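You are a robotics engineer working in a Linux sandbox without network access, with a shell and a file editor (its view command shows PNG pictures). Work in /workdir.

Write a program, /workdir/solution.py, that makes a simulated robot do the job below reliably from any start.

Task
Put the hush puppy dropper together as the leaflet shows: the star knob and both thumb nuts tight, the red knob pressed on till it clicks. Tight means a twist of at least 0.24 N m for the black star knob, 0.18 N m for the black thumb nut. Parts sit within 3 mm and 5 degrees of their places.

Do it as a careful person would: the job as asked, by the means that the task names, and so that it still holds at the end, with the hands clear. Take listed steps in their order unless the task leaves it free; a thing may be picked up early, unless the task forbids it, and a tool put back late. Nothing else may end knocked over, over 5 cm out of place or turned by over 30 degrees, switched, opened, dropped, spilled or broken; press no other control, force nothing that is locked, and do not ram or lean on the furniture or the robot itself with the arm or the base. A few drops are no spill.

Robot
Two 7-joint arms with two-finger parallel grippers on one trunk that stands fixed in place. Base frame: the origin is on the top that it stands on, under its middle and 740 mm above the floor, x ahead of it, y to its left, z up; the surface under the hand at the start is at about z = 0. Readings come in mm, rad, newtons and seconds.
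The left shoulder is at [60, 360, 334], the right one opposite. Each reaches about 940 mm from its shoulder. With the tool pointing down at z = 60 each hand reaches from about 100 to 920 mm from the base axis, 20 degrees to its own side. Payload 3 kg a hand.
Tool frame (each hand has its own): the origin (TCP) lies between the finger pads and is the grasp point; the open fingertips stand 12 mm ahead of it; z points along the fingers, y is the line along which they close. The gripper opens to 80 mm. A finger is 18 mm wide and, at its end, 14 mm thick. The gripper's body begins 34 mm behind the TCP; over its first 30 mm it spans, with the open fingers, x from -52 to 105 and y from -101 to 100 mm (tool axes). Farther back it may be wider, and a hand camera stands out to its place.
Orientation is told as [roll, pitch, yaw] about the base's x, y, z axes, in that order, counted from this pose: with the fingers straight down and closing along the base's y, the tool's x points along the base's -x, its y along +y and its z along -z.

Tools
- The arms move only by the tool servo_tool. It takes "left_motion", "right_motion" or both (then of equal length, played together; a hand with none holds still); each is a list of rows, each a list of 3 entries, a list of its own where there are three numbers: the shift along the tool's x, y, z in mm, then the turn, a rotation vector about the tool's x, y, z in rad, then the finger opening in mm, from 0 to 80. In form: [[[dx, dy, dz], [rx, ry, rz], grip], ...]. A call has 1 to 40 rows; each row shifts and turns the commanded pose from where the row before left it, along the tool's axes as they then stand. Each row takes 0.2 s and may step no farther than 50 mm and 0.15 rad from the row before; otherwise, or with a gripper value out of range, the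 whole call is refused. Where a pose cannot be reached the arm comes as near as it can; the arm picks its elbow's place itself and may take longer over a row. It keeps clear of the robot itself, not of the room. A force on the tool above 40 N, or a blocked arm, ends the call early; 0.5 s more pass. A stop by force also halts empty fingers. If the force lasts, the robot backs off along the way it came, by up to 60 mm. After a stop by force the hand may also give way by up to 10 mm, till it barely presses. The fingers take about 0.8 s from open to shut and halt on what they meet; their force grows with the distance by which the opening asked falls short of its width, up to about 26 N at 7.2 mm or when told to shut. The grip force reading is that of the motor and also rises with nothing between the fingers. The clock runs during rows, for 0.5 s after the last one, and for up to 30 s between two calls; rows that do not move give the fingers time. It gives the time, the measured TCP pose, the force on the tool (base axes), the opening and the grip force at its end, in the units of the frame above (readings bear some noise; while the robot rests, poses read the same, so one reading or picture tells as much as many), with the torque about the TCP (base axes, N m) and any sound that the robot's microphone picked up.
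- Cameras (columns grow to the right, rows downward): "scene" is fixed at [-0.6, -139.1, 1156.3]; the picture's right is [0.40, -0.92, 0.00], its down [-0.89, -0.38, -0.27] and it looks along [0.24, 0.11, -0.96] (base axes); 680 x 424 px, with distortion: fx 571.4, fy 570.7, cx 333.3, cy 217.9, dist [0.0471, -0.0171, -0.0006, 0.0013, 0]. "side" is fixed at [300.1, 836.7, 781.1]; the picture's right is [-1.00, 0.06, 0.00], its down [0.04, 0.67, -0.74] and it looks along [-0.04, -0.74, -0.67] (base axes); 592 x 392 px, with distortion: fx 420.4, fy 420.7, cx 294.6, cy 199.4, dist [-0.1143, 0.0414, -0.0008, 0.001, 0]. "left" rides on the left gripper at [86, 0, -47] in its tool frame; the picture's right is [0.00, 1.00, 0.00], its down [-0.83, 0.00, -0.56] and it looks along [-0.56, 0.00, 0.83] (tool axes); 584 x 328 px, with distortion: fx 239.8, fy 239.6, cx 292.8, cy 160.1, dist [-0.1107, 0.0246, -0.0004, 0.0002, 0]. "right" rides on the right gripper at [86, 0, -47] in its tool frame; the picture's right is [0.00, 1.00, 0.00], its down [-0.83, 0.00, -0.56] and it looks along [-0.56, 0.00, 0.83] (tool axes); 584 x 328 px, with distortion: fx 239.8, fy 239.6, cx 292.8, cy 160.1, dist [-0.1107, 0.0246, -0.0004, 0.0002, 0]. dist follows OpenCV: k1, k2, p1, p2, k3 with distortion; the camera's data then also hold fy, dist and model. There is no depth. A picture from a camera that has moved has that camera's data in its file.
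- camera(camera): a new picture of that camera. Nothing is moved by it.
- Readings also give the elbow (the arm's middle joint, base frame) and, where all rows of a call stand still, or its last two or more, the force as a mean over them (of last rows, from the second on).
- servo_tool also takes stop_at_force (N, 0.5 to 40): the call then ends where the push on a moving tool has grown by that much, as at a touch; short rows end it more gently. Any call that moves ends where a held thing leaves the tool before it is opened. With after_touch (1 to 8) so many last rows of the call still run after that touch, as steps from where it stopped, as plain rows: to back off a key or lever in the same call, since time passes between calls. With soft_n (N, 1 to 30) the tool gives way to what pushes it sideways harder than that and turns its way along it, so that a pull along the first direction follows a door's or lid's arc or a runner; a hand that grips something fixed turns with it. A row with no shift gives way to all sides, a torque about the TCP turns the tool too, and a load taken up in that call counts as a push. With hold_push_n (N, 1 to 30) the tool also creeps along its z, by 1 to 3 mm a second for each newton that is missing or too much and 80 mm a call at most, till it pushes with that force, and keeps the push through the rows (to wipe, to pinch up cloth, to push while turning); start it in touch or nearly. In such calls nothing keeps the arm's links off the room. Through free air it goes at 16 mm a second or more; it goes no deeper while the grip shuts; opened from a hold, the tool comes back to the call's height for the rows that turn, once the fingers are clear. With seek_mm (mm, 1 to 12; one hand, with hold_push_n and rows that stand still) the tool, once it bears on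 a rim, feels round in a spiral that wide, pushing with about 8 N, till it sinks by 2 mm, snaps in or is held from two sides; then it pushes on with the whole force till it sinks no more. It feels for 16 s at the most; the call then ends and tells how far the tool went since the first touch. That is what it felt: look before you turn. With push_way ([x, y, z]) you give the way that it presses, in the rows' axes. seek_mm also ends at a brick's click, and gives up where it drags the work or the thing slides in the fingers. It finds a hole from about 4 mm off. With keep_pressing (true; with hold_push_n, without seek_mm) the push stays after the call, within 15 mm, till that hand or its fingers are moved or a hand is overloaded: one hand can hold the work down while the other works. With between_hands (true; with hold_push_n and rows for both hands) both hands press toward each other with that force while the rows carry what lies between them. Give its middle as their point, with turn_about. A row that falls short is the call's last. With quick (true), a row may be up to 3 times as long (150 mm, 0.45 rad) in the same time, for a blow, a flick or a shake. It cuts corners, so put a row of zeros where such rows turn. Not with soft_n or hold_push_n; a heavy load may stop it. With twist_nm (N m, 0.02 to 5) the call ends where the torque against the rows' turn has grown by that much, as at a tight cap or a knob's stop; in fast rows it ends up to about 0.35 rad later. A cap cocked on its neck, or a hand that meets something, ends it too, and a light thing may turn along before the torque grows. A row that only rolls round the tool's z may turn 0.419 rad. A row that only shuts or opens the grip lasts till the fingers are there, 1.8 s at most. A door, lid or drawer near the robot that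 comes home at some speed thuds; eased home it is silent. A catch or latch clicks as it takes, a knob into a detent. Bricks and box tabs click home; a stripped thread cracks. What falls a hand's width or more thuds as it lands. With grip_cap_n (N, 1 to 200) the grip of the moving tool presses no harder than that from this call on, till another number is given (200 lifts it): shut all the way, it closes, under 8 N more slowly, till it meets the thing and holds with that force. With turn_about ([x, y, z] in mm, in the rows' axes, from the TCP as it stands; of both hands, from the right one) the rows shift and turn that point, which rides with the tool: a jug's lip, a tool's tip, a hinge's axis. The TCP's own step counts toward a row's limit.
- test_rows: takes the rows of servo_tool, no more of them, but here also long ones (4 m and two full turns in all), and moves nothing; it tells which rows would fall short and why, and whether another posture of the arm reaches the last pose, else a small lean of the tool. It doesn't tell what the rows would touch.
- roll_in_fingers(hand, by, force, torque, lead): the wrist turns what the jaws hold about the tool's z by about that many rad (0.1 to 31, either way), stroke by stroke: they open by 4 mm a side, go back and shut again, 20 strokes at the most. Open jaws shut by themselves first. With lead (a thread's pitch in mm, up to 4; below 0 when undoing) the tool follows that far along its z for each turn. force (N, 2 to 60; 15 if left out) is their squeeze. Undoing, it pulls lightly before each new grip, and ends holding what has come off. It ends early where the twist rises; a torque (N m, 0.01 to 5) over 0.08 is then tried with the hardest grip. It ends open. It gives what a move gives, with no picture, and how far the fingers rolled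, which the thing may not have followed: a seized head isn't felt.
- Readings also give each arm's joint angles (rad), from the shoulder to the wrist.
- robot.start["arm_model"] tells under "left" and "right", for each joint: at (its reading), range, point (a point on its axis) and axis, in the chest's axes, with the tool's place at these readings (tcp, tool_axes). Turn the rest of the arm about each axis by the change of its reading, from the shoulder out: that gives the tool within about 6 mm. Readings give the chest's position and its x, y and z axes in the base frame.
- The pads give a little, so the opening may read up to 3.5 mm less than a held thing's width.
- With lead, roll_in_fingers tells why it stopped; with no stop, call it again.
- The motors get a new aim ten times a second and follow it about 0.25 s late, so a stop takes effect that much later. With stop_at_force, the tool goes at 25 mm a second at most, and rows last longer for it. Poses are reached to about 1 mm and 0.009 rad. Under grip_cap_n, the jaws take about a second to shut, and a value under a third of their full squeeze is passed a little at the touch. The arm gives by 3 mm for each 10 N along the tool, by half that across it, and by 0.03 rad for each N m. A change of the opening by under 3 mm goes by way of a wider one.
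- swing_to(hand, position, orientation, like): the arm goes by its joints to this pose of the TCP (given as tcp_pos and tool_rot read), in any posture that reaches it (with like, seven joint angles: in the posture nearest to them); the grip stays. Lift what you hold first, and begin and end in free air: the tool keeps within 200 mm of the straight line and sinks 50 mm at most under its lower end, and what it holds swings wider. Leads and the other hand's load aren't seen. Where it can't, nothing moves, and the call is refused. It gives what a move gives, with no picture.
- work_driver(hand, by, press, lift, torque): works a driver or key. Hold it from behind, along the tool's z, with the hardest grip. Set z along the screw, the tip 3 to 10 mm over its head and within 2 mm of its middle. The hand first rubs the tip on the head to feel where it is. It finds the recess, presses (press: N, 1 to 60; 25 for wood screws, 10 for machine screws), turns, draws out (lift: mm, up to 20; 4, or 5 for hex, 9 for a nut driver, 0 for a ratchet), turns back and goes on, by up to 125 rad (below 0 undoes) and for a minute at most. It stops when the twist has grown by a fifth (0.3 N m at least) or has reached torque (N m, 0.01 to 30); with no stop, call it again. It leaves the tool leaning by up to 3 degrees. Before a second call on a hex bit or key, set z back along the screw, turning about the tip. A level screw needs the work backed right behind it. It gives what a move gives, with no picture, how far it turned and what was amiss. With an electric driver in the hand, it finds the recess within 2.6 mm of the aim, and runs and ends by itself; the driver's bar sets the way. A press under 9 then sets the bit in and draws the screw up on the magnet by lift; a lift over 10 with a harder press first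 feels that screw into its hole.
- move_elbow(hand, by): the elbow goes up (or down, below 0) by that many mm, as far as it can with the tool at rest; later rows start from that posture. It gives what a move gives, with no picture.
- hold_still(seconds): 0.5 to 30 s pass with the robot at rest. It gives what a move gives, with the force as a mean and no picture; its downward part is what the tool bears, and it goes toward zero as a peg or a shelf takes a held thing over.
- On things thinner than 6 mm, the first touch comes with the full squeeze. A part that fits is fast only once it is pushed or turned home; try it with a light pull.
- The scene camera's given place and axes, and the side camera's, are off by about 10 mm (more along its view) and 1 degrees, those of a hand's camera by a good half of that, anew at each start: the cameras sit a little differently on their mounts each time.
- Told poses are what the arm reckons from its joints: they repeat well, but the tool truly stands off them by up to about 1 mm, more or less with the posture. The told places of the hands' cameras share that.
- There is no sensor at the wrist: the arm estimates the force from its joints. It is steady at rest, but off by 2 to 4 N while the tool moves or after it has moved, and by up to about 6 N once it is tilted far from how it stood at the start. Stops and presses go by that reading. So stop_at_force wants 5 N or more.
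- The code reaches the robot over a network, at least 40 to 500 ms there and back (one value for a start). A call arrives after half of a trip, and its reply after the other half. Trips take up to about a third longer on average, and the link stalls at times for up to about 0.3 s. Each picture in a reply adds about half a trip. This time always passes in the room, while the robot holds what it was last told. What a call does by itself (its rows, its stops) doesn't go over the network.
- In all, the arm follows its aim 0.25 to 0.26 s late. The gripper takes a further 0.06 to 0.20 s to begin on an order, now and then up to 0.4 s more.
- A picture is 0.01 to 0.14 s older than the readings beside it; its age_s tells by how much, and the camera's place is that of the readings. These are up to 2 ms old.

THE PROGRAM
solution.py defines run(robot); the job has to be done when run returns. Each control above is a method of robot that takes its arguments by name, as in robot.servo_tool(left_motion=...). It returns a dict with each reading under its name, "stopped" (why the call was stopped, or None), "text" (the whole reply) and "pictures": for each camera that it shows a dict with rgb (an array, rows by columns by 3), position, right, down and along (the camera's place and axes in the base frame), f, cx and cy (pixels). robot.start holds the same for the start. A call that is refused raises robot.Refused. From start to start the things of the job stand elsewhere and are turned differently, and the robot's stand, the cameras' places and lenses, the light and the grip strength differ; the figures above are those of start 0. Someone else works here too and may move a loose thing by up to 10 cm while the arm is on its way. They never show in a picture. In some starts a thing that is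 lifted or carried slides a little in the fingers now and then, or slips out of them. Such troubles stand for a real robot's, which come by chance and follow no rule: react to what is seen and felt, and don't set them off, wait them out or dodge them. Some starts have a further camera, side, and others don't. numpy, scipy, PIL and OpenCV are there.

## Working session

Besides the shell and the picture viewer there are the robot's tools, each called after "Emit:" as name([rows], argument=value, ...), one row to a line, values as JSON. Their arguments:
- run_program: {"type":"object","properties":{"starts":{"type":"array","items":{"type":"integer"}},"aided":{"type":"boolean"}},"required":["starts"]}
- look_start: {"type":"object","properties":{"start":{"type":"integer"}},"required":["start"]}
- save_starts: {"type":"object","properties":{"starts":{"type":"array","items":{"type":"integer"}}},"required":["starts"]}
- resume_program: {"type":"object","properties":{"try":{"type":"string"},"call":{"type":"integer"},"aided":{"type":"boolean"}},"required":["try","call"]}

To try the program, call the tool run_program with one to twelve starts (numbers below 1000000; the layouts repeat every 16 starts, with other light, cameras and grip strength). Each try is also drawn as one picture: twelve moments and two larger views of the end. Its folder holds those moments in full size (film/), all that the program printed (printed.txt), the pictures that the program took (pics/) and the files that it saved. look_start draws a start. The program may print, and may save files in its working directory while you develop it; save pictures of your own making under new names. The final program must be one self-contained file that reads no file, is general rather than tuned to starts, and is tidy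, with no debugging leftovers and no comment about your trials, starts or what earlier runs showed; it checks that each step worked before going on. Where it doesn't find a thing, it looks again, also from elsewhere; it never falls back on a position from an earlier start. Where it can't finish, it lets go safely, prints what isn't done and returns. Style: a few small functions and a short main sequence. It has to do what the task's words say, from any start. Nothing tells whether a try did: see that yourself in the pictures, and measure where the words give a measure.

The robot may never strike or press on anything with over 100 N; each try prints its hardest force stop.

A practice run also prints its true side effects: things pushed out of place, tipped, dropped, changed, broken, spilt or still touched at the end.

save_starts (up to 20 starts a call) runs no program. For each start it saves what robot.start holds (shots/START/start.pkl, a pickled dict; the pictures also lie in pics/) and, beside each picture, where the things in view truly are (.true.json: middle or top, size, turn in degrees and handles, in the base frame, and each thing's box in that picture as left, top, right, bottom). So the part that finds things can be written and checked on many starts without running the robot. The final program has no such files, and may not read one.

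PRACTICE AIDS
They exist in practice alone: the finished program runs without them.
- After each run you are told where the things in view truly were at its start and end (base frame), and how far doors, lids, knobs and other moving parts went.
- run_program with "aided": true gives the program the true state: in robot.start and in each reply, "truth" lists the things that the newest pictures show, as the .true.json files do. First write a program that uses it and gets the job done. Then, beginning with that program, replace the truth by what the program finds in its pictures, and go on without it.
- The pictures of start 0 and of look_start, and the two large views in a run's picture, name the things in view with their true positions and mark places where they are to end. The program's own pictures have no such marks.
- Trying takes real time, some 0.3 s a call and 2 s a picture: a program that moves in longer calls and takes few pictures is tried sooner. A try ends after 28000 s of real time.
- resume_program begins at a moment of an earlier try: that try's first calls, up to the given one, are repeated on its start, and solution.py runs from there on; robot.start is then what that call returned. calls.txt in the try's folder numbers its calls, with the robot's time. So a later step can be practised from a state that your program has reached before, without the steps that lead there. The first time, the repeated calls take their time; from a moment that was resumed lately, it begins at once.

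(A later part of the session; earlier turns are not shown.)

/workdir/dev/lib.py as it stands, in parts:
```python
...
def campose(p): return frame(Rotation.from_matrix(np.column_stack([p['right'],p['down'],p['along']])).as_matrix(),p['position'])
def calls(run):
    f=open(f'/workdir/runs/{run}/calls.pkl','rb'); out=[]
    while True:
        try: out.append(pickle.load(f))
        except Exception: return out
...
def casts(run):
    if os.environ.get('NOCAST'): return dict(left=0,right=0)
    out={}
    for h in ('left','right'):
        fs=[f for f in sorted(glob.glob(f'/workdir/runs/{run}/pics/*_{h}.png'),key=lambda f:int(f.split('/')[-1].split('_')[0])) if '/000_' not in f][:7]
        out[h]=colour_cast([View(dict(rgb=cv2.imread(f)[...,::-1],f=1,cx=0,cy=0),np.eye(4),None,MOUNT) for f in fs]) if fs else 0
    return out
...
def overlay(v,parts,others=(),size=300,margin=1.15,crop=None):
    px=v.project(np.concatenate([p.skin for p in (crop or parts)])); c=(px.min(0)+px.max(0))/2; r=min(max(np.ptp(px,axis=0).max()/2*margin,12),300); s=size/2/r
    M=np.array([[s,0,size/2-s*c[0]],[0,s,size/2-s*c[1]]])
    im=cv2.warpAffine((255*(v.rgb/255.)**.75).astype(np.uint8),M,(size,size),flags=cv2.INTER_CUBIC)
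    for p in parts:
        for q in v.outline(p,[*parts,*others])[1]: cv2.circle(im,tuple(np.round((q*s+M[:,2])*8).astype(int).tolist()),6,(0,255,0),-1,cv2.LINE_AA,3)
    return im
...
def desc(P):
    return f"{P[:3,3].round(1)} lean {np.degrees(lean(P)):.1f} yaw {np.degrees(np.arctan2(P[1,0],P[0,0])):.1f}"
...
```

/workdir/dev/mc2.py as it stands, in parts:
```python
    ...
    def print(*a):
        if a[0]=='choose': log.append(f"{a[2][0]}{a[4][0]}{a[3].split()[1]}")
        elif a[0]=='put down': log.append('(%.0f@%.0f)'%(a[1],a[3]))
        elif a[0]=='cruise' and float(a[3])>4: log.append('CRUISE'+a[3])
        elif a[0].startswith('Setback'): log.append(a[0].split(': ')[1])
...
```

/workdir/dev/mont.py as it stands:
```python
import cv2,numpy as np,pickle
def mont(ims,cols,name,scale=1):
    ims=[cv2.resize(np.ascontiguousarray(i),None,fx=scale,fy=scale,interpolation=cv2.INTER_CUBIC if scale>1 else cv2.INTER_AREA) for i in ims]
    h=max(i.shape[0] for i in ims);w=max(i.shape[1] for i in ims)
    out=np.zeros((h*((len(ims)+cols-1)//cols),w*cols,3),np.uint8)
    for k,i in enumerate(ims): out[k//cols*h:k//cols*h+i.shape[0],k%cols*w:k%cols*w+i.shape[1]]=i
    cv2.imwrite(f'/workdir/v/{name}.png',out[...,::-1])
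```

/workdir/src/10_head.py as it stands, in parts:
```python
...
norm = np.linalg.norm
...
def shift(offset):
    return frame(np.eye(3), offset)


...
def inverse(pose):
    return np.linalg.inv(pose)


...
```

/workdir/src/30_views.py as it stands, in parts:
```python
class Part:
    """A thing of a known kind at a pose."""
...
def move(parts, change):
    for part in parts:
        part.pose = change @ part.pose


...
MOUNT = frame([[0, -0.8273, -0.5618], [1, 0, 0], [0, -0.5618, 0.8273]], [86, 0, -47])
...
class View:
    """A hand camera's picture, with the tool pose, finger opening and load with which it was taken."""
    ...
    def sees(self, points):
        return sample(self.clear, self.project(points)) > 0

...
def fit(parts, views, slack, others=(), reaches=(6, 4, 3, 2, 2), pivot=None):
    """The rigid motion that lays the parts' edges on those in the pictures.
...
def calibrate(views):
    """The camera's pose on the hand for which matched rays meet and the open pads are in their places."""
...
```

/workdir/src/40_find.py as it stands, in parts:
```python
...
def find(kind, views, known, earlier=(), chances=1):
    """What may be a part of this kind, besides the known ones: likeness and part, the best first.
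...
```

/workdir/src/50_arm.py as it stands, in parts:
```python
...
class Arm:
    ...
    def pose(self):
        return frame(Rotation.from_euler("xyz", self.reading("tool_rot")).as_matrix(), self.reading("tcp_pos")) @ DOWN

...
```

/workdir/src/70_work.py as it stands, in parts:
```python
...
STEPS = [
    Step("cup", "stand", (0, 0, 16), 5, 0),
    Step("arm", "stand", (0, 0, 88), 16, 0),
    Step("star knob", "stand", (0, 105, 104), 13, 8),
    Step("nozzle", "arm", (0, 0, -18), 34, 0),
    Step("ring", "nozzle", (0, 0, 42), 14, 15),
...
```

View /workdir/v/a.png

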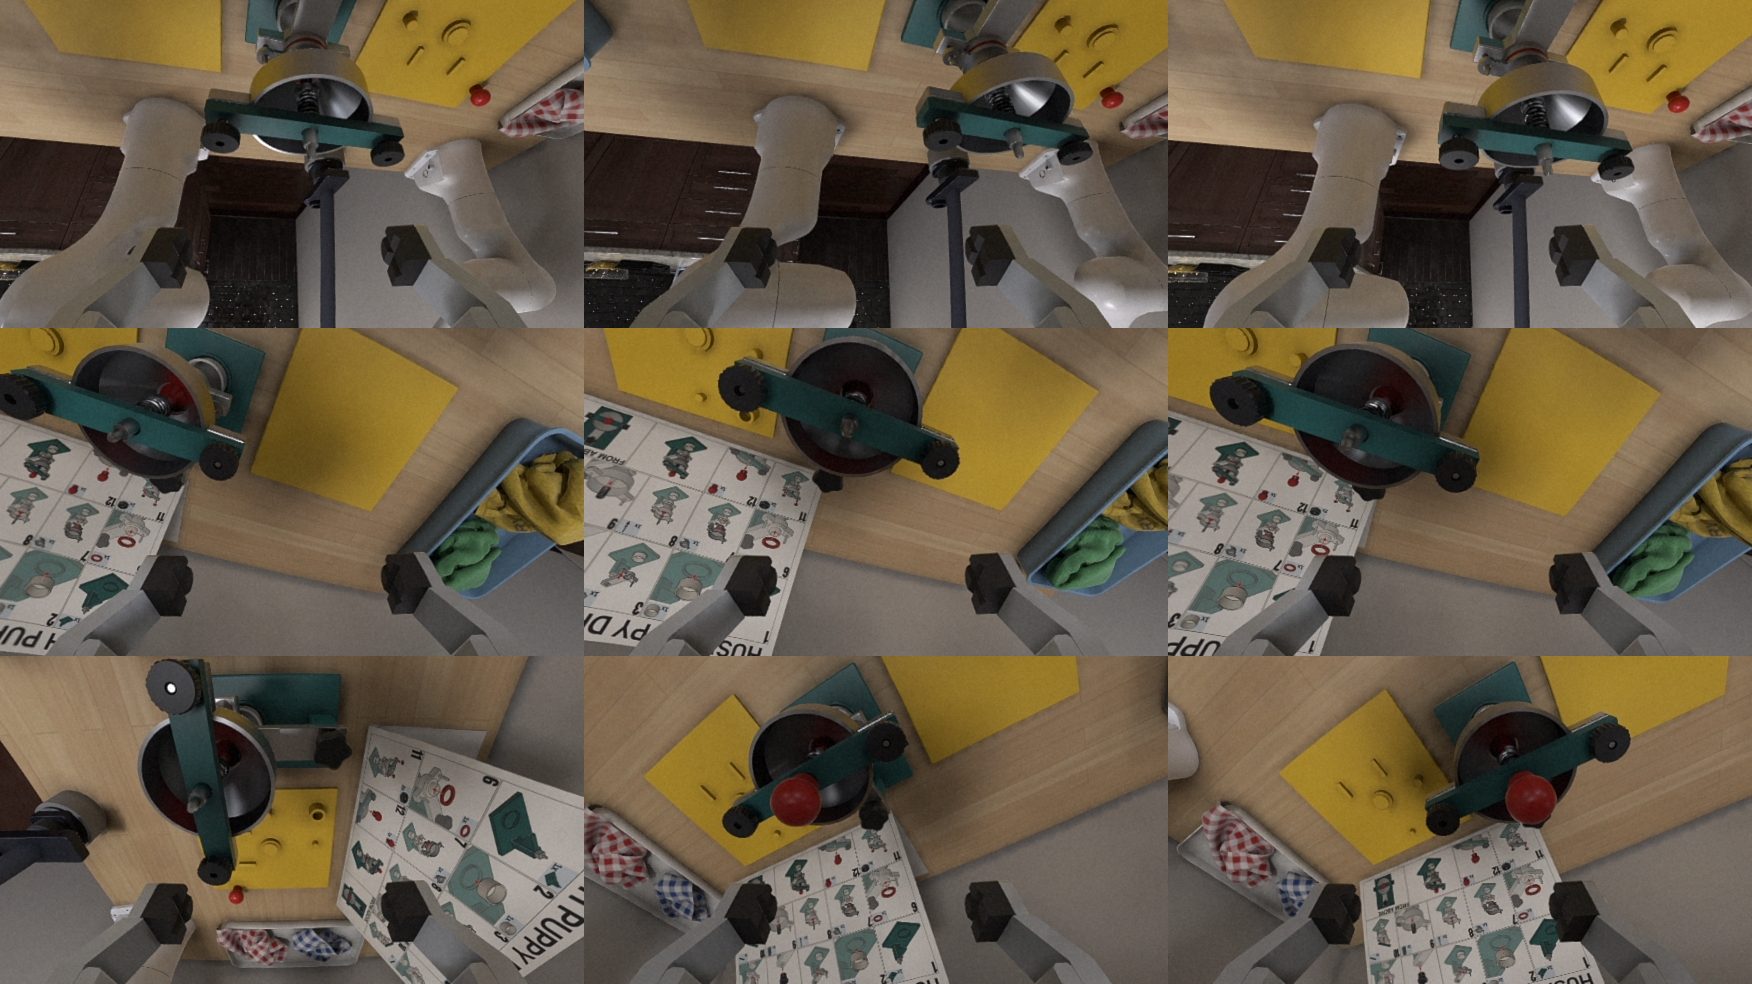

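```bash
cd /workdir && cat dev/spy.py; cat dev/L; cat build.sh; cat dev/x_sq.py; grep -h -A40 "seated thumb nut" runs/027_start58/log.txt | head -70 | cut -c1-200
```

```text
# ---- dev harness
import pickle as _pk, time as _tm, traceback as _tb, builtins as _bi
np.set_printoptions(precision=2, suppress=True, linewidth=220)
_LF = None
_NOW = [0, 0.0]
def print(*a):
    global _LF
    if _LF is None: _LF = open('log.txt', 'w')
    _LF.write(f'[{_NOW[0]} {_NOW[1]:.0f}] ' + ' '.join(map(str, a)) + '\n'); _LF.flush()
import os as _os
_START = int(_os.getcwd().split('start')[-1].split('_')[0]) if 'start' in _os.getcwd() else 0
FACTOR = (1.6, 2.2)[_START % 2]
_CK = _pk.load(open(RESUME, 'rb')) if 'RESUME' in globals() else None
_LAST = {}
def _watch(r):
    for t in r['truth']:
        if 'centre' not in t or 'left_tcp_pos' not in r: continue
        c = np.array(t['centre'], float); n = t['name']; near = min(norm(c - r[h + '_tcp_pos']) for h in ('left', 'right'))
        old = _LAST.setdefault(n, [])
        if 'nut' in n: continue
        if not old: old.append(c)
        i = int(np.argmin([norm(c - o) for o in old]))
        if norm(c - old[i]) > 5 and near > 75: print('MOVED', n, old[i], '->', c, 'tilt', t.get('tilt'), 'hand', round(near))
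        if norm(c - old[i]) > 5: old[i] = c
_STEP = [0]
def _assemble(self, step, _f=Workshop.assemble):
    i = _STEP[0]; _STEP[0] += 1
    if _CK and i == 0:
        for arm, m, c in zip(self.arms, _CK['mounts'], _CK.get('casts', (0, 0))): arm.mount, arm.cast = m, c
        for k, v in _CK['room'].items(): setattr(self.room, k, [Part(*p) for p in v] if isinstance(v, list) else v)
    elif i == 0: self.survey()
    if _CK and i < _CK['step'] or i in globals().get('SKIP', ()): return
    _pk.dump(dict(step=i, call=_NOW[0], mounts=[a.mount for a in self.arms], casts=[a.cast for a in self.arms], readings={k: v for k, v in self.arms[0].readings.items() if k != 'pictures'},
                  room={k: [(p.kind, p.pose) for p in v] if isinstance(v, list) else v for k, v in vars(self.room).items()}), open(f'ck{i}.pkl', 'wb'))
    print('=====', i, step.kind); _f(self, step)
Workshop.assemble = _assemble
class _Spy:
    def __init__(s, robot):
        s._r = robot; s.start = {**(_CK['readings'] if _CK else {}), **robot.start}; s.Refused = robot.Refused; s._f = open('calls.pkl', 'wb'); s.truth = robot.start.get('truth')
        s._put('start', {}, robot.start)
    def _put(s, name, k, r):
        if isinstance(r, dict):
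            if r.get('truth'):
                _watch(r); s.truth = r['truth']; names = {t['name'] for t in s.truth}; _TRUTH[0] = [t for t in (_TRUTH[0] or []) if t['name'] not in names] + s.truth
            r = dict(r); r['pictures'] = {c: {a: b for a, b in p.items() if a != 'rgb'} for c, p in r.get('pictures', {}).items()}
        _pk.dump((name, k, r), s._f); s._f.flush()
    def __getattr__(s, name):
        def f(**k):
            _NOW[0] += 1
            if _NOW[1] > globals().get('LIMIT', 2600): raise RuntimeError('dev time limit')
            try: r = getattr(s._r, name)(**k)
            except s.Refused as e:
                _NOW[0] -= 1; print('REFUSED', name, str(e)[:90], np.round(k.get('position', 0))); raise
            _NOW[1] = r.get('time_s', _NOW[1])
            if r.get('stopped'): print('STOP', name, r['stopped'][:150])
            for key in r:
                if key == 'heard' or 'leant' in key: print('NOTE', key, r[key])
            s._put(name, k, r); return r
        return f
def run(robot, _run=run):
    t, c = _tm.time(), _tm.process_time()
    try: _run(_Spy(robot))
    except Exception: print(_tb.format_exc()); _bi.print(_tb.format_exc()[-100:])
    import resource
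    print('END wall', round(_tm.time() - t), 'cpu', round(_tm.process_time() - c), 'MB', resource.getrusage(0).ru_maxrss // 1024)
#!/bin/bash
# dev/L RUN FROM [TO] [width] : compact log of steps
sed -n "/===== $2 /,/===== ${3:-99} /p" /workdir/runs/$1/log.txt | grep '^\[' | grep -v -e 'at grasp' -e '\] assembly' -e 'MOVED black th' -e 'as much as was' -e '\] hover' | sed 's/  */ /g; s/\[ /[/g; s/ \]/]/g' | cut -c1-${4:-150}
#!/bin/bash
# ./build.sh -> final (dev lines stripped); ./build.sh dev [extra files] -> with harness
cd /workdir
if [ "$1" = dev ]; then shift; cat src/*.py "$@" dev/truth.py dev/spy.py > solution.py; else cat src/*.py | grep -v '# dev$' > solution.py; fi
python3 -c "import ast;ast.parse(open('solution.py').read())"; wc -l solution.py
RESUME = '/workdir/runs/023_start43/ck11.pkl'
LIMIT = 9000
def _truth_now():
    T = {p.kind: p for p in truthparts(_TRUTH[0])}; S = inverse(T['stand'].pose)
    yaw = lambda k: np.degrees(np.arctan((S @ T[k].pose)[1, 0] / (S @ T[k].pose)[0, 0])).round()
    Y_ = {t['name']: t['yaw'] for t in _TRUTH[0] if 'yaw' in t}
    return f"stand {T['stand'].mid[:2]} {Y_['dropper stand']} arm {yaw('arm')} nozzle {apply(S, T['nozzle'].mid)[0]:.1f} hopper {apply(S, T['hopper'].mid)[0]:.1f} yaw {yaw('hopper')} tilt {T['hopper'].tilt} bridge {apply(S, T['bridge'].mid)[0]:.1f} yaw {yaw('bridge')} star {Y_['black star knob']}"
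def _exp(self, step):
    stand, bridge, hold = self.room.seated[0], self.bearer(STEPS[-1]), usual_hold("bridge")
    swinging = [part for part in self.room.seated if part.kind not in ("stand", "cup", "star knob")]
    for goal, extra in ((5, 0), (0, 0), (-5, 0.03), (0, 0.03), (4, 0.03), (0, 0.03), (-3, 0.06), (0, 0.06), (3, 0.06), (0, 0.0), (None, 0)):
        arm, tool = self.planner.handiest(bridge.pose @ spins("bridge") @ shift(13 * Z) @ DOWN)
        grasp = inverse(bridge.pose) @ tool
        self.travel(arm, shift(STAND_OFF * Z) @ tool)
        views = self.look_round(arm, 60)
        for parts in ([stand], swinging):
            self.adjust(parts, views, (5, 5, 1e-3, 1e-4, 1e-4, 0.05), (8, 5, 3, 2))
        offset = (inverse(stand.pose) @ bridge.pose)[0, 3]
        print('Q offset %.1f' % offset, _truth_now())
        if goal is None: break
        arm.straddle(hold, bridge.pose @ grasp); arm.shut()
        print('Q   shut', arm.reading('ft_force'), _truth_now())
        swing = turn((goal - offset) / 105 * Z, apply(stand.pose, 105 * Y)); end = swing @ arm.pose; p0 = arm.pose
        over = turn(np.sign(goal - offset) * extra * Z, end[:3, 3]) @ end
        arm.servo(np.array([*between(arm.pose, over, np.linspace(0.1, 1, 10)), *[over] * 5]))
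        print('Q   goal', goal, extra, 'moved', (inverse(stand.pose)[:3, :3] @ (arm.pose - p0)[:3, 3]), arm.reading('ft_force'), arm.reading('wrist_torque'), _truth_now())
        if extra:
            arm.servo(np.array([*between(arm.pose, end, np.linspace(0.2, 1, 5))]))
            print('Q   back', _truth_now())
        move(swinging, swing)
        self.let_go(arm)
    # self-collision probing
    out = []
    for arm in self.arms:
        self.planner.travel(arm, shift((330, 120, 380)) @ turn((-0.7, 1.0)[arm.side == 'right'] * Z) @ DOWN)
        for x, y, z in ((212, 176, 224), (230, 160, 224), (250, 150, 224), (270, 140, 224), (200, 210, 224), (260, 280, 224), (300, 290, 224), (200, 220, 128), (230, 260, 128), (260, 300, 128), (140, 60, 128), (160, 0, 224), (140, 60, 224), (200, -180, 224), (230, -260, 128)):
            for sign in (1, -1):
                first = frame(arm.pose[:3, :3], (x, y, z))
                for k in range(0, 18, 1):
                    g = first @ turn(sign * k * 0.15 * Z)
                    if sign < 0 and k == 0 or k % 2: continue
                    text = arm.call("test_rows", **{f"{arm.side}_motion": arm.rows([frame(g[:3, :3], arm.pose[:3, 3]), g])})["text"]
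                    out.append((arm.side, g, text))
    _pk.dump(out, open('probe.pkl', 'wb'))
Workshop.assemble = _exp
[958 1549] seated thumb nut [0.77 0.3  6.09] 0.69 at [315.1 141.3 212.3] lean 0.0 | err [ 0.1  0.3 -0.7] tilt 0
[960 1552] cruise right 0 0.1 [[339.0, 133.0, 305.0], [322.0, 138.0, 287.0], [314.0, 141.0, 279.0]] [ 0.1 -0.  -0.1 -0.   0.   0.  -0.7]
[968 1570] P shut [314.4 140.3 224. ] q7 -2.71 yaw -140 w 25.8 [-1.4  2.2 -0.6] -0.17 | [315.0, 141.0, 220.0] -32.0 0 (87.0, 0)
[969 1573] P turn False [314.7 139.8 223.3] q7 1.44 yaw -21 w 25.5 [ 1.3  0.8 -0.7] -0.08 | [314.0, 140.0, 219.0] 90.0 1 (87.0, 1)
[973 1580] P shut [314.3 140.6 224.7] q7 -2.69 yaw -141 w 27.0 [ 1.6  0.7 -1.4] -0.19 | [315.0, 141.0, 219.0] 91.0 0 (87.0, 0)
[974 1583] P turn False [314.3 140.1 223.8] q7 1.45 yaw -21 w 27.0 [2.1 0.7 1.5] -0.34 | [314.0, 140.0, 218.0] -149.0 1 (87.0, 1)
[978 1590] P shut [314.6 141.6 223.7] q7 -2.69 yaw -142 w 27.0 [-0.7  1.9  0.2] -0.2 | [315.0, 142.0, 218.0] -149.0 0 (87.0, 0)
[979 1593] P turn False [314.7 141.3 223.1] q7 1.46 yaw -22 w 27.0 [ 0.9 -1.6 -0.5] -0.24 | [314.0, 141.0, 218.0] -30.0 0 (87.0, 0)
[983 1600] P shut [313.9 140.6 224.6] q7 -2.65 yaw -143 w 25.1 [ 0.7  0.1 -1.1] -0.24 | [315.0, 141.0, 218.0] -30.0 0 (87.0, 0)
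[984 1603] P turn False [315.2 139.9 224. ] q7 1.47 yaw -23 w 25.1 [ 1.4 -0.2  2.8] -0.2 | [314.0, 141.0, 217.0] 90.0 1 (87.0, 1)
[988 1610] P shut [314.6 140.9 224.4] q7 -2.65 yaw -143 w 26.6 [ 0.5  1.5 -0.2] -0.18 | [315.0, 141.0, 217.0] 91.0 0 (87.0, 0)
[989 1613] P turn False [315.  141.4 223.9] q7 1.49 yaw -23 w 26.6 [ 0.8 -0.7  1.5] -0.18 | [315.0, 141.0, 217.0] -149.0 0 (87.0, 0)
[993 1620] P shut [314.5 141.1 224.3] q7 -2.63 yaw -144 w 27.0 [-0.1  1.6 -1.1] -0.18 | [315.0, 141.0, 216.0] -149.0 0 (86.0, 0)
[994 1623] P turn False [314.9 141.1 224. ] q7 1.49 yaw -24 w 27.0 [ 1.6 -1.1  1.7] -0.14 | [314.0, 141.0, 216.0] -29.0 1 (87.0, 1)
[998 1630] P shut [314.  140.9 224.3] q7 -2.63 yaw -144 w 25.5 [0.2 0.5 0.8] -0.19 | [315.0, 142.0, 216.0] -30.0 0 (87.0, 0)
[999 1633] P turn False [315.3 140.7 224. ] q7 1.50 yaw -25 w 25.5 [ 2.  -2.4  2.4] -0.23 | [315.0, 141.0, 215.0] 90.0 0 (87.0, 0)
[1003 1641] P shut [313.9 140.4 224.5] q7 -2.63 yaw -145 w 26.6 [-0.4  0.9 -2. ] -0.25 | [315.0, 141.0, 215.0] 90.0 0 (87.0, 0)
[1004 1644] P turn False [315.  140.8 224.6] q7 1.50 yaw -25 w 26.6 [-0.7 -2.1  2.1] -0.21 | [314.0, 141.0, 215.0] -150.0 1 (87.0, 1)
[1008 1651] P shut [314.4 140.8 224.6] q7 -2.62 yaw -145 w 27.0 [2.1 0.2 1.6] -0.18 | [315.0, 141.0, 214.0] -150.0 0 (87.0, 0)
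[1009 1654] P turn False [314.6 140.5 224. ] q7 1.52 yaw -25 w 27.0 [-0.6 -0.4  1.9] -0.22 | [314.0, 141.0, 214.0] -30.0 1 (87.0, 1)
[1013 1661] P shut [313.8 140.8 224.7] q7 -2.60 yaw -146 w 25.5 [ 1.   0.1 -0.9] -0.2 | [315.0, 142.0, 214.0] -30.0 0 (87.0, 0)
[1014 1663] STOP servo_tool stopped in row 4 (right hand): the torque grew by the amount asked; the commanded pose is now the measured one
[1014 1663] P turn True [314.8 140.9 224.7] q7 -1.87 yaw 172 w 25.1 [ 1.4 -0.9  0.8] -0.6 | [316.0, 141.0, 214.0] -77.0 2 (90.0, 2)
[1018 1668] P shut [314.3 140.4 224.7] q7 -2.66 yaw -143 w 25.5 [0.8 0.7 0.8] -0.24 | [317.0, 142.0, 215.0] -78.0 1 (89.0, 1)
[1019 1670] STOP servo_tool stopped in row 4 (right hand): the torque grew by the amount asked; the commanded pose is now the measured one
[1019 1670] P tight [313.2 141.4 224.6] q7 -2.55 yaw -149 w 25.1 [-0.1  1.2 -1.5] -0.19 | [316.0, 143.0, 214.0] -80.0 1 (86.0, 1)
[1032 1684]   adjust stand 11 [-0.4   1.53  0.  ] 0.57 at [319.1 210.8  -0. ] lean 0.0 | err [ 0.1  0.8 -0.5] tilt 0
[1032 1684]   adjust stand 11 [ 0.01 -0.06  0.15] 0.57 at [319.2 210.8   0.1] lean 0.0 | err [ 0.2  0.7 -0.4] tilt 0
[1032 1684]   adjust hopper 1 [-0.11 -0.21  0.02] 0.66 at [318.6 212.1 116.6] lean 0.0 | err [-0.4  0.1  0.1] tilt 0
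[1032 1684] seated thumb nut [ 1.02  0.74 -0.34] 0.70 at [314.8 143.  206.2] lean 0.0 | err [-0.2  0.  -0.8] tilt 0
[1032 1684] ===== 10 thumb nut
[1032 1684] choose thumb nut left total 1.5 direct fitter right 0.2 tilt 15 world 15 [ 0. -2. 16.]
[1034 1691] cruise right 1 0.2 [[314.0, 142.0, 305.0], [429.0, -155.0, 305.0], [340.0, -385.0, 390.0]] [-0.4 -0.   0.3 -0.   0.1  0.   2.4]
[1039 1704] cruise left 2 0.4 [[290.0, 660.0, 390.0], [284.0, -132.0, 197.0], [284.0, -132.0, 187.0]] [ 1.  -0.2 -1.  -0.   0.5  0.   0.6]
[1058 1730] seen thumb nut 0.75 [ 0.69 -0.29  1.01] at [ 261.7 -132.5    8.3] lean 0.0 | err [-0.3  0.5  0.3] tilt 0
[1063 1739] gripped 25.1 40.8 [ 0.5  0.3 -0.4]
[1066 1743] load [-0.32  0.02  0.11] [-0.    1.72  0.  ] 0.68 -> 0.80 at [ 261.4 -132.3   58. ] lean 1.7 | err [ 0.6 -0.3 -0. ] tilt 0
[1068 1744] cruise left 0 0.1 [[263.0, -132.0, 86.0], [359.0, 182.0, 283.0], [324.0, 282.0, 279.0]] [-0.3  0.   0.3 -0.   0.1  0.  -1. ]
[1083 1765] load [-0.01 -0.01  0.  ] [-0.    0.03 -0.  ] 0.76 -> 0.78 at [323.3 283.  260.1] lean 0.1 | err [0.3 0.  0.1] tilt 2
[1083 1765]   adjust stand 11 [ 0.54 -0.24  0.  ] 0.62 at [319.6 210.5  -0. ] lean 0.0 | err [ 0.6  0.5 -0.5] tilt 0
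[1083 1765]   adjust stand 11 [-0.01 -0.02  0.15] 0.62 at [319.6 210.5   0.1] lean 0.0 | err [ 0.6  0.5 -0.4] tilt 0
[1083 1765]   adjust hopper 1 [ 0.19 -0.12  0.02] 0.68 at [319.2 211.7 116.6] lean 0.0 | err [ 0.2 -0.3  0.1] tilt 0
[1086 1771] STOP servo_tool stopped in row 7 (left hand): the force on the tool changed by as much as was asked; the commanded pose now lies on the row's line, as far along as th
[1086 1771] felt [0.29 0.04 5.96] [-1.  -1.3  1.6]
[1086 1771] felt [0.29 0.04 5.96] [-1.  -1.3  1.6]
[1099 1785]   adjust stand 11 [-0.34  0.34  0.  ] 0.63 at [320.  210.8  -0. ] lean 0.0 | err [ 0.9  0.5 -0.5] tilt 0
[1099 1785]   adjust stand 11 [-0.15  0.12  0.18] 0.63 at [320.  210.9   0.2] lean 0.0 | err [ 1.   0.4 -0.3] tilt 0
[1099 1785]   adjust hopper 1 [ 0.04 -0.06  0.02] 0.72 at [319.7 212.1 116.6] lean 0.0 | err [-0.3  0.1  0.1] tilt 0
[1099 1785] seated thumb nut [-0.91 -0.69  6.86] 0.66 at [324.4 281.2 213.5] lean 0.0 | err [-0.6  0.2  0.5] tilt 0
[1101 1788] cruise left 0 0.1 [[342.0, 275.0, 306.0], [353.0, 567.0, 306.0], [290.0, 660.0, 390.0]] [-0.5  0.   0.5  0.   0.3 -0.  -0.2]
[1106 1798] cruise right 0 0.1 [[340.0, -384.0, 390.0], [452.0, 98.0, 279.0], [325.0, 282.0, 279.0]] [ 0.7 -0.  -0.7  0.   0.2 -0.  -2.7]
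[1114 1819] P shut [325.6 282.2 224.5] q7 -2.65 yaw -141 w 26.6 [0.5 0.7 0.5] -0.15 | [325.0, 281.0, 220.0] 4.0 0 (86.0, 0)
[1115 1822] P turn False [325.5 282.6 223.8] q7 1.29 yaw -21 w 26.6 [-0.2  2.7  0. ] -0.16 | [327.0, 282.0, 219.0] 125.0 1 (85.0, 1)
[1119 1829] P shut [325.6 281.6 224.7] q7 -2.64 yaw -141 w 27.0 [-0.1  2.1 -0.4] -0.26 | [325.0, 281.0, 220.0] 125.0 0 (85.0, 0)
[1120 1832] P turn False [325.5 281.5 224. ] q7 1.29 yaw -22 w 27.0 [0.2 1.8 0.6] -0.3 | [326.0, 281.0, 219.0] -116.0 1 (85.0, 1)
[1124 1840] P shut [325.3 281.2 224.8] q7 -2.62 yaw -142 w 25.8 [-1.   2.3 -1. ] -0.27 | [325.0, 281.0, 219.0] -116.0 0 (85.0, 0)
[1125 1842] P turn False [325.2 281.5 223.9] q7 1.30 yaw -22 w 25.5 [-0.2  0.5 -0.1] -0.31 | [326.0, 281.0, 218.0] 2.0 0 (85.0, 0)
[1129 1850] P shut [325.  282.1 224.3] q7 -2.62 yaw -143 w 26.6 [0.7 0.9 0.3] -0.2 | [325.0, 282.0, 218.0] 3.0 0 (86.0, 0)
[1130 1853] P turn False [324.8 282.4 223.5] q7 1.32 yaw -23 w 26.6 [0.2 0.  2.1] -0.33 | [325.0, 282.0, 217.0] 123.0 0 (85.0, 0)
[1134 1860] P shut [325.4 282.1 224.6] q7 -2.60 yaw -143 w 27.0 [ 0.1  1.6 -0.8] -0.13 | [325.0, 282.0, 217.0] 123.0 0 (85.0, 0)
[1135 1863] P turn False [325.2 282.  224.2] q7 1.33 yaw -23 w 27.0 [0.4 1.  0.1] -0.31 | [326.0, 282.0, 217.0] -117.0 0 (85.0, 0)
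[1139 1870] P shut [324.6 281.5 223.7] q7 -2.60 yaw -144 w 25.5 [0.2 0.9 0.1] -0.21 | [325.0, 282.0, 217.0] -117.0 0 (85.0, 0)
[1140 1873] P turn False [325.7 281.3 223.1] q7 1.34 yaw -24 w 25.5 [-0.6  1.6  0.6] -0.28 | [325.0, 282.0, 216.0] 1.0 0 (85.0, 0)
[1144 1880] P shut [325.1 281.9 224.3] q7 -2.59 yaw -144 w 26.6 [ 0.4 -0.2 -0.6] -0.22 | [325.0, 282.0, 216.0] 1.0 0 (85.0, 0)
[1145 1883] P turn False [325.2 281.4 224. ] q7 1.33 yaw -24 w 26.6 [0.3 0.  0.6] -0.17 | [326.0, 281.0, 216.0] 122.0 0 (85.0, 0)
[1149 1890] P shut [326.  282.  224.9] q7 -2.58 yaw -145 w 27.0 [-1.4  0.7  0.7] -0.37 | [325.0, 282.0, 215.0] 122.0 0 (85.0, 0)
[1150 1893] P turn False [324.9 281.9 224.5] q7 1.34 yaw -25 w 27.0 [-0.6  4.2  2.6] -0.08 | [326.0, 282.0, 215.0] -118.0 0 (85.0, 0)
[1154 1900] P shut [325.6 281.8 224.1] q7 -2.57 yaw -145 w 25.5 [-0.6  1.4 -0.6] -0.2 | [325.0, 282.0, 215.0] -118.0 0 (85.0, 0)
[1155 1903] P turn False [325.1 281.4 224.1] q7 1.35 yaw -25 w 25.5 [0.1 1.5 1.2] -0.33 | [326.0, 281.0, 214.0] 0.0 0 (85.0, 0)
[1159 1910] P shut [324.8 281.8 223.8] q7 -2.57 yaw -145 w 26.6 [ 1.   1.6 -0.8] -0.21 | [325.0, 282.0, 214.0] 0.0 0 (85.0, 0)
```

```bash
cd /workdir && cat > dev/t95.py <<'E'
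import re,glob,sys,numpy as np
for f in sorted(glob.glob('runs/02[0-7]_*/log.txt')):
    out=[];cur=None;row=None
    for l in open(f):
        m=re.search(r'===== (\d+) ',l)
        if m:
            if cur: out.append(cur)
            cur=('S:' if m[1]=='2' else 'N:') if m[1] in('2','9','10') else None
        if not cur: continue
        m=re.search(r'stopped in row (\d+).*torque grew',l)
        if m: row=m[1]
        elif 'STOP' in l and 'row' in l: row='F'+(re.search(r'row (\d+)',l) or [0,''])[1]
        if 'P turn False' in l: cur+='.'
        if 'P turn True' in l: cur+=f'({row})'
        if 'P tight' in l: cur+=f'T{row}'
        if 'P ' in l: row=None
        m=re.search(r'seated (star knob|thumb nut) \[(.*?)\]',l)
        if m: cur+='[%.1f]'%float(m[2].split()[2])
    print(f[5:-8],' '.join(out))
E
python3 dev/t95.py | cut -c1-190
```

```text
020_start1 
020_start11 
020_start13 S:[8.1]..........(None)TNone[2.5](None)TNone[2.0]
020_start14 
020_start15 S:[10.4]........................(None)TNone[2.9](None)TNone[1.9] N:[5.3]....................(None)......(None)TNone[-0.4] N:[5.9]........(None)TNone[0.1]
020_start2 S:[10.0]..........(None)TNone[1.7] N:[6.2]............................(None)TNone[-3.0]
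020_start4 
020_start5 S:[9.3].......................(None)TNone[2.5](None)TNone[2.3] N:[5.3]........(None)TNone[-0.6]
020_start8 
020_start9 S:[9.6]..................................(None)TNone[2.2] N:[5.4]...........................(None)TNone[-1.3]
021_start16 S:[8.9].........(None)TNone[1.4] N:[6.6].........(None).(None)TNone[-0.5] N:[5.8].........(None)TNone[0.4]
021_start17 S:[7.8]....(None)....(None).(None).(None)TNone[0.2] N:[6.3]......(None)...(None)TNone[0.8] N:[6.4].......(None).(None)TNone[-0.0]
021_start19 
021_start20 S:[8.9]..........(None)TNone[1.2]
021_start22 S:[8.4]..........(None)TNone[0.8]
021_start23 S:[8.8]..........(None)TNone[1.6] N:[5.8].........(None)TNone[-0.9] N:[5.3].........(None)TNone[-0.2]
021_start25 S:[8.8].........(None)TNone[1.6]
021_start27 S:[7.7].........(None)TNone[3.4]
021_start28 S:[8.6].........(None)TNone[2.1] N:[6.5].........(None)TNone[-0.4] N:[6.4].........(None)TNone[-0.5]
021_start30 S:[8.0]..........(None)TNone[0.3] N:[5.8].(None)....(None).....(None)TNone[0.1] N:[5.9].(None).......(None).(None)TNone[-0.7]
023_start34 S:[7.9].........(None)TNone[0.3] N:[5.9].......(None)..(None)TNone[-0.4] N:[5.7]..(None).......(None)TNone[0.1]
023_start35 S:[7.3]..........(None)TNone[-0.3] N:[6.0].........(None)TNone[0.4] N:[5.8].........(None)TNone[-0.3]
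023_start36 S:[7.5]..........(None)TNone[-0.5]
023_start37 S:[7.5].........(None)TNone[0.6] N:[5.6].........(None)TNone[-0.5] N:[5.7].........(None)TNone[-0.5]
023_start38 S:[7.1].........(None)TNone[-0.3] N:[5.2]........(None)TNone[0.3] N:[5.9].........(None)TNone[-0.2]
023_start40 S:[8.4].........(None)TNone[0.2]
023_start41 S:[7.8].........(None)TNone[0.5] N:[6.0].........(None)TNone[-0.6] N:[5.8].........(None)TNone[0.3]
023_start42 S:[7.6]..........(None)TNone[0.5] N:[6.4].........(None)TNone[-0.4] N:[5.8].........(None)TNone[0.6]
023_start43 S:[7.8].........(None)TNone[0.2] N:[6.2].........(None)TNone[-0.3] N:[5.6].........(None)TNone[0.2]
023_start45 S:[7.2]..........(None)TNone[-0.2] N:[5.4].........(None)TNone[-0.5] N:[4.9].........(None)TNone[-1.0]
024_start43 
025_start32 S:[6.9]..........(None)TNone[-0.0] N:[5.1].........(None)TNone[-1.1] N:[5.7].........(None)TNone[-0.2]
025_start39 S:[7.7].........(None)TNone[0.3] N:[6.0].........(None)TNone[-0.2] N:[6.7].........(None)TNone[-0.4]
025_start44 S:[7.5]..........(None)TNone[-0.2] N:[6.8]..(None)......(None)TNone[-0.2] N:[7.1].........(None)TNone[-0.5]
025_start46 S:[7.7].........(None).(None)TNone[0.3] N:[5.8].........(None)TNone[-0.3] N:[5.4].........(None)TNone[-0.3]
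025_start47 S:[7.8](None)..(None).......(None)TNone[0.0] N:[5.6].........(None)TNone[-0.1] N:[6.0]...(None)......(None)TNone[-0.5]
025_start49 S:[7.8]..........(None)TNone[-0.1] N:[6.1].........(None)TNone[0.3] N:[6.2].........(None)TNone[-0.2]
025_start50 S:[7.0]..........(None)TNone[-0.7] N:[6.7].........(None)TNone[0.5] N:[5.9].........(None)TNone[-0.1]
025_start51 
025_start52 S:[7.8]..........(None)TNone[0.4]
025_start56 S:[8.2]..........(None)TNone[0.2] N:[5.8]....................(None)TNone[-0.6] N:[6.0].........(None)TNone[-0.4]
026_start53 S:[7.4].........(None)TNone[-0.0] N:[5.6].........(None)TNone[-0.4] N:[6.3].........(None)TNone[-0.7]
026_start54 S:[7.5]..........(None)TNone[-0.1] N:[6.0].........(None)TNone[0.3] N:[6.3].........(None)TNone[0.1]
026_start57 S:[7.3]..........(None)TNone[-0.3] N:[5.7].........(None)TNone[-0.2] N:[5.9].........(None)TNone[0.2]
026_start58 S:[7.1].........(None)TNone[-0.3]
026_start59 S:[8.2].........(None)TNone[0.3]
026_start61 S:[7.5]..........(None)TNone[-0.1] N:[6.0].........(None)TNone[-0.6] N:[6.0].........(None)TNone[-0.2]
026_start63 S:[8.1].........(None)TNone[0.2] N:[5.2].........(None)TNone[-0.7] N:[6.7].........(None)TNone[0.1]
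026_start65 S:[7.4]..........(None)TNone[0.1] N:[6.3].........(None)TNone[-0.5]
026_start67 S:[7.5].........(None)TNone[0.5] N:[5.6].........(None)TNone[-0.1] N:[6.0].........(None)TNone[-0.3]
026_start68 S:[7.9]..........(None)TNone[-0.2] N:[5.8].........(None)TNone[-0.3] N:[5.6].........(None)TNone[-1.0]
027_start58 S:[7.0].........(None)TNone[-0.3] N:[6.1].........(None)TNone[-0.3] N:[6.9].........(None)TNone[-0.2]
027_start63 S:[8.3]..........(None)TNone[0.1] N:[5.8].........(None)TNone[-0.4] N:[6.5].........(None)TNone[0.4]
027_start65 S:[7.2].........(None)TNone[0.1] N:[5.3].........(None)TNone[0.1] N:[5.5].........(None)TNone[-0.4]
027_start66 S:[7.8].........(None)TNone[0.1] N:[6.0].........(None)TNone[-0.2] N:[5.8].........(None)TNone[0.2]
027_start68 S:[7.6].........(None)TNone[-0.3] N:[5.6].........(None)TNone[-0.7] N:[5.2].........(None)TNone[-0.5]
027_start71 S:[8.1]..........(None)TNone[0.5] N:[6.0].........(None)TNone[0.5] N:[6.0].........(None)TNone[-0.1]
027_start72 S:[8.4]..............(None)TNone[-0.1] N:[5.5]....................(None)TNone[-1.3] N:[6.1](None)..(None)....(None)....(None)TNone[-0.3]
027_start76 S:[7.5]..........(None)TNone[0.0] N:[5.8].........(None)TNone[-0.3] N:[5.8]...(None)...(None)..(None)..(None)TNone[-0.8]
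027_start78 S:[7.8]..........(None)TNone[0.1] N:[5.9].........(None)TNone[-0.2] N:[5.6].........(None)TNone[-0.2]
027_start80 S:[7.5].........(None)TNone[-0.3] N:[5.0].........(None)TNone[-1.7] N:[5.3].........(None)TNone[-0.1]
```

```bash
cd /workdir && sed -i "s/if 'P ' in l: row=None/if '] P ' in l: row=None/; s/02\[0-7\]/02[3-7]/" dev/t95.py && python3 dev/t95.py | cut -c1-190; for r in 99 101 102 105 107 109 113 116 120 127; do python3 - $r <<'E'
import sys
L=[l.split() for l in open(f'/workdir/runs/028_start{sys.argv[1]}/calls.txt')]
t0=0;run=[];res=[]
for l in L:
    t=float(l[1])
    if l[3]=='servo_tool': run.append(t-t0)
    else:
        if len(run)>25: res.append(run)
        run=[]
    t0=t
print(sys.argv[1],round(t0),[(len(r)-9)//5 for r in res],[round(r[-3],1) for r in res])
E
done
```

```text
023_start34 S:[7.9].........(10)T2[0.3] N:[5.9].......(3)..(9)T3[-0.4] N:[5.7]..(7).......(5)T8[0.1]
023_start35 S:[7.3]..........(3)T3[-0.3] N:[6.0].........(4)T15[0.4] N:[5.8].........(3)T12[-0.3]
023_start36 S:[7.5]..........(2)T5[-0.5]
023_start37 S:[7.5].........(10)T5[0.6] N:[5.6].........(3)T3[-0.5] N:[5.7].........(3)T3[-0.5]
023_start38 S:[7.1].........(10)T8[-0.3] N:[5.2]........(11)T17[0.3] N:[5.9].........(3)T3[-0.2]
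023_start40 S:[8.4].........(10)T3[0.2]
023_start41 S:[7.8].........(10)T3[0.5] N:[6.0].........(4)T9[-0.6] N:[5.8].........(4)T6[0.3]
023_start42 S:[7.6]..........(4)T7[0.5] N:[6.4].........(4)T4[-0.4] N:[5.8].........(3)T14[0.6]
023_start43 S:[7.8].........(10)T3[0.2] N:[6.2].........(4)T4[-0.3] N:[5.6].........(4)T8[0.2]
023_start45 S:[7.2]..........(3)T3[-0.2] N:[5.4].........(3)T3[-0.5] N:[4.9].........(3)T4[-1.0]
024_start43 
025_start32 S:[6.9]..........(3)T2[-0.0] N:[5.1].........(2)T5[-1.1] N:[5.7].........(4)T3[-0.2]
025_start39 S:[7.7].........(10)T3[0.3] N:[6.0].........(3)T8[-0.2] N:[6.7].........(3)T9[-0.4]
025_start44 S:[7.5]..........(3)T4[-0.2] N:[6.8]..(11)......(11)T7[-0.2] N:[7.1].........(3)T19[-0.5]
025_start46 S:[7.7].........(7).(4)T3[0.3] N:[5.8].........(4)T9[-0.3] N:[5.4].........(3)T9[-0.3]
025_start47 S:[7.8](6)..(10).......(10)T3[0.0] N:[5.6].........(3)T3[-0.1] N:[6.0]...(7)......(6)T9[-0.5]
025_start49 S:[7.8]..........(3)T4[-0.1] N:[6.1].........(3)T4[0.3] N:[6.2].........(4)T6[-0.2]
025_start50 S:[7.0]..........(3)T3[-0.7] N:[6.7].........(4)T5[0.5] N:[5.9].........(5)T13[-0.1]
025_start51 
025_start52 S:[7.8]..........(3)T2[0.4]
025_start56 S:[8.2]..........(3)T3[0.2] N:[5.8]....................(5)T3[-0.6] N:[6.0].........(3)T8[-0.4]
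026_start53 S:[7.4].........(10)T3[-0.0] N:[5.6].........(2)T4[-0.4] N:[6.3].........(3)T5[-0.7]
026_start54 S:[7.5]..........(2)T10[-0.1] N:[6.0].........(3)T3[0.3] N:[6.3].........(5)T4[0.1]
026_start57 S:[7.3]..........(3)T3[-0.3] N:[5.7].........(3)T8[-0.2] N:[5.9].........(3)T4[0.2]
026_start58 S:[7.1].........(10)T2[-0.3]
026_start59 S:[8.2].........(10)T6[0.3]
026_start61 S:[7.5]..........(3)T3[-0.1] N:[6.0].........(3)T4[-0.6] N:[6.0].........(2)T7[-0.2]
026_start63 S:[8.1].........(10)T3[0.2] N:[5.2].........(3)T3[-0.7] N:[6.7].........(3)T4[0.1]
026_start65 S:[7.4]..........(3)T2[0.1] N:[6.3].........(3)T9[-0.5]
026_start67 S:[7.5].........(10)T11[0.5] N:[5.6].........(3)T9[-0.1] N:[6.0].........(3)T4[-0.3]
026_start68 S:[7.9]..........(3)T2[-0.2] N:[5.8].........(3)T3[-0.3] N:[5.6].........(3)T6[-1.0]
027_start58 S:[7.0].........(10)T3[-0.3] N:[6.1].........(4)T4[-0.3] N:[6.9].........(4)T5[-0.2]
027_start63 S:[8.3]..........(3)T3[0.1] N:[5.8].........(4)T4[-0.4] N:[6.5].........(3)T8[0.4]
027_start65 S:[7.2].........(10)T3[0.1] N:[5.3].........(4)T4[0.1] N:[5.5].........(3)T3[-0.4]
027_start66 S:[7.8].........(10)T3[0.1] N:[6.0].........(3)T3[-0.2] N:[5.8].........(3)T3[0.2]
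027_start68 S:[7.6].........(10)T2[-0.3] N:[5.6].........(3)T3[-0.7] N:[5.2].........(3)T4[-0.5]
027_start71 S:[8.1]..........(3)T3[0.5] N:[6.0].........(4)T4[0.5] N:[6.0].........(3)T4[-0.1]
027_start72 S:[8.4]..............(7)T4[-0.1] N:[5.5]....................(5)T3[-1.3] N:[6.1](3)..(6)....(7)....(7)T10[-0.3]
027_start76 S:[7.5]..........(3)T2[0.0] N:[5.8].........(3)T9[-0.3] N:[5.8]...(5)...(5)..(5)..(6)T4[-0.8]
027_start78 S:[7.8]..........(3)T20[0.1] N:[5.9].........(4)T9[-0.2] N:[5.6].........(5)T14[-0.2]
027_start80 S:[7.5].........(10)T3[-0.3] N:[5.0].........(4)T3[-1.7] N:[5.3].........(4)T4[-0.1]
99 3052 [11] [1.0]
101 1880 [11, 10, 10] [1.0, 1.3, 1.2]
102 1828 [12, 10, 11] [1.9, 1.4, 2.4]
105 1988 [11, 10, 10] [1.4, 1.2, 1.5]
107 1914 [13, 5, 13] [1.6, 5.8, 3.6]
109 1673 [11, 10, 10] [1.0, 4.2, 1.2]
113 1624 [11, 10, 10] [2.2, 1.2, 3.4]
116 1694 [10, 10, 12] [1.0, 1.4, 4.6]
120 1888 [15, 21, 10] [2.1, 3.2, 5.7]
127 1635 [10, 10, 10] [1.1, 1.3, 1.2]
```

```bash
cd /workdir && cat runs/028_start99/printed.txt | head -8; cat runs/028_start101/printed.txt; python3 - <<'E'
L=[l.split() for l in open('runs/028_start99/calls.txt')]
t0=0;out=[]
for l in L:
    n,t,name=int(l[0]),float(l[1]),l[3]
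    if 480<n<760: out.append(f"{n}:{name[:2]}" if name in('camera','swing_to') else f"{t-t0:.1f}" if name=='servo_tool' else '')
    t0=t
print(' '.join(out))
E
ls runs/028_start99/pics/*.png | xargs -n1 basename | sort -n | sed -n 85,170p | tr '\n' ' '
```

```text
Setback with the cup: the cup slipped out of the fingers
Setback with the ring: the fingers missed the ring
Setback with the ring: the ring slipped out of the fingers
Setback with the ring: the ring is not to be seen
Setback with the ring: the ring is not to be seen
Setback with the ring: the ring is not to be seen
Setback with the ring: the ring is not to be seen
Setback with the ring: the ring is not to be seen
Setback with the cup: the cup does not go in
Setback with the arm: the arm does not sit right
The dropper is assembled.
1.7 0.9 1.2 0.8 0.8 1.3 1.0 1.2 1.9  1.0  493:ca  1.3  497:ca 1.0  500:ca 4.0  3.0 504:sw 3.0 0.8  5.1 509:sw 3.0 1.4  0.9  515:ca  2.5  519:ca  1.5  523:ca 1.0  526:ca  1.3 2.8 1.2 1.7 1.8  534:ca 1.3  3.0 538:sw 3.2 0.7  1.0  544:ca  1.2  548:ca 1.0  551:ca 1.4 1.2 4.4 1.3 1.9  0.9  560:ca  1.2  564:ca 1.0  567:ca 2.8  3.0 571:sw 2.9 1.2  1.0  577:ca  1.4  581:ca  1.3  585:ca 1.0  588:ca  1.4 2.8 1.5 1.4 1.3 2.0  1.7  1.2  601:ca  1.4  605:ca  1.2  609:ca 1.0  612:ca  1.4 2.8 1.5 1.4 2.2 2.2 1.2 1.9 2.0  3.0 625:sw 3.1 1.2  1.0  631:ca  1.3  635:ca  1.2  639:ca 1.0  642:ca  1.9 2.8 1.3 1.4 1.8  650:ca 1.0  3.3 654:sw 3.0  1.0  659:ca  1.2  663:ca 1.0  666:ca 1.4 1.2 1.4 1.2 2.0 1.6  3.0 675:sw 3.0  2.6  680:ca 0.8  3.0 684:sw 3.0  687:ca 0.9  3.0 691:sw 3.0  694:ca 0.9  3.0 698:sw 3.0  701:ca 0.8  3.1 705:sw 3.0  708:ca  2.1  712:ca 0.9  3.0 716:sw 3.0  719:ca 0.9  3.0 723:sw 3.0  726:ca 0.8  3.0 730:sw 3.0  1.8  735:ca 0.9  2.9 739:sw 3.0  742:ca 0.9  3.0 746:sw 3.0  749:ca 0.9  3.0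 753:sw 3.0  756:ca 0.8  3.0
628_right.png 632_right.png 636_right.png 639_right.png 653_right.png 657_right.png 661_right.png 664_right.png 683_right.png 687_right.png 691_right.png 695_right.png 703_right.png 712_right.png 716_right.png 719_right.png 734_left.png 741_left.png 748_left.png 755_left.png 762_left.png 766_left.png 774_left.png 781_left.png 790_right.png 797_right.png 805_right.png 812_right.png 819_right.png 826_right.png 833_right.png 843_left.png 847_left.png 854_left.png 861_left.png 868_left.png 872_left.png 880_left.png 887_left.png 899_right.png 906_right.png 910_right.png 918_right.png 925_right.png 929_right.png 936_right.png 945_left.png 950_left.png 957_left.png 964_left.png 971_left.png 975_left.png 982_left.png 989_left.png 999_right.png 1006_right.png 1010_right.png 1017_right.png 1024_right.png 1028_right.png 1035_right.png 1045_left.png 1052_left.png 1059_left.png 1066_left.png 1073_left.png 1077_left.png 1084_left.png 1092_left.png 1101_right.png 1108_right.png 1115_right.png 1122_right.png 1129_right.png 1133_right.png 1140_right.png 1150_left.png 1157_left.png 1164_left.png 1168_left.png 1175_left.png 1179_left.png 1186_left.png 1193_left.png 1203_right.png 1210_right.png 
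```

```bash
cd /workdir && cat >> dev/lib.py <<'E'

def finalviews(run,lo=0,hi=1e9):
    """views of a final-build run (no logs): tool poses from the told camera poses"""
    fs=[f for f in sorted(glob.glob(f'/workdir/runs/{run}/pics/*.png'),key=lambda f:int(f.split('/')[-1].split('_')[0])) if '/000_' not in f]
    def load(f,M=None):
        p=json.load(open(f[:-3]+'json')); p['rgb']=cv2.imread(f)[...,::-1].copy(); h=f.split('_')[-1][:-4]
        v=View(p,campose(p)@inverse(MOUNT),80.,M[h] if M else MOUNT,casts(run)[h] if M else 0); v.side=h; v.call=int(f.split('/')[-1].split('_')[0]); return v
    fn=f'/workdir/runs/{run}/mountf.pkl'
    if not os.path.exists(fn):
        V=[load(f) for f in fs[:15]]; pickle.dump({h:calibrate([v for v in V if v.side==h]) for h in ('left','right')},open(fn,'wb'))
    M=pickle.load(open(fn,'rb'))
    return [load(f,M) for f in fs if lo<=int(f.split('/')[-1].split('_')[0])<=hi]
def built(V,n,near=None):
    """the assembly up to step n, fitted to views"""
    S=[find('stand',V,[])[0][1]] if near is None else [Part('stand',near)]
    for s in STEPS[:n]: S.append(Part(s.kind,next(p for p in S if p.kind==s.bearer).pose@shift(s.place)))
    move(S,fit(S,V,(5,5,1e-3,1e-4,1e-4,.05),(),(8,5,4,3,2)))
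    return S
def spot(at,r):
    class B: skin=np.array(at)+r*np.vstack([np.eye(3),-np.eye(3)])
    return [B]
E
export OMP_NUM_THREADS=1 OPENBLAS_NUM_THREADS=1; cat > dev/t96.py <<'E'
exec(open('/workdir/dev/lib.py').read())
V=finalviews('028_start99',700,945)
S=built([v for v in V if 730<v.call<840],4); print(desc(S[0].pose))
at=S[-1].pose[:3,3]+50*Z
W=[v for v in V if v.sees(at[None])[0]]
print([(v.call,round(norm(v.eye-at))) for v in W])
mont([overlay(v,[],size=280,crop=spot(at,45)) for v in W[:24]],6,'a')
E
python3 dev/t96.py
```

```text
pads [ 0.22 -0.07  0.4 ] 1705
pads [-0.34  0.43  0.38] 1622
[345.3 199.6   0.9] lean 0.0 yaw -89.4
[(712, 159), (716, 171), (719, 148), (734, 425), (748, 273), (755, 240), (762, 413), (766, 349), (774, 330), (781, 222), (805, 392), (826, 262), (833, 491), (843, 398), (854, 278), (861, 246), (880, 328), (887, 217), (910, 396), (929, 303), (936, 563), (945, 393)]
```

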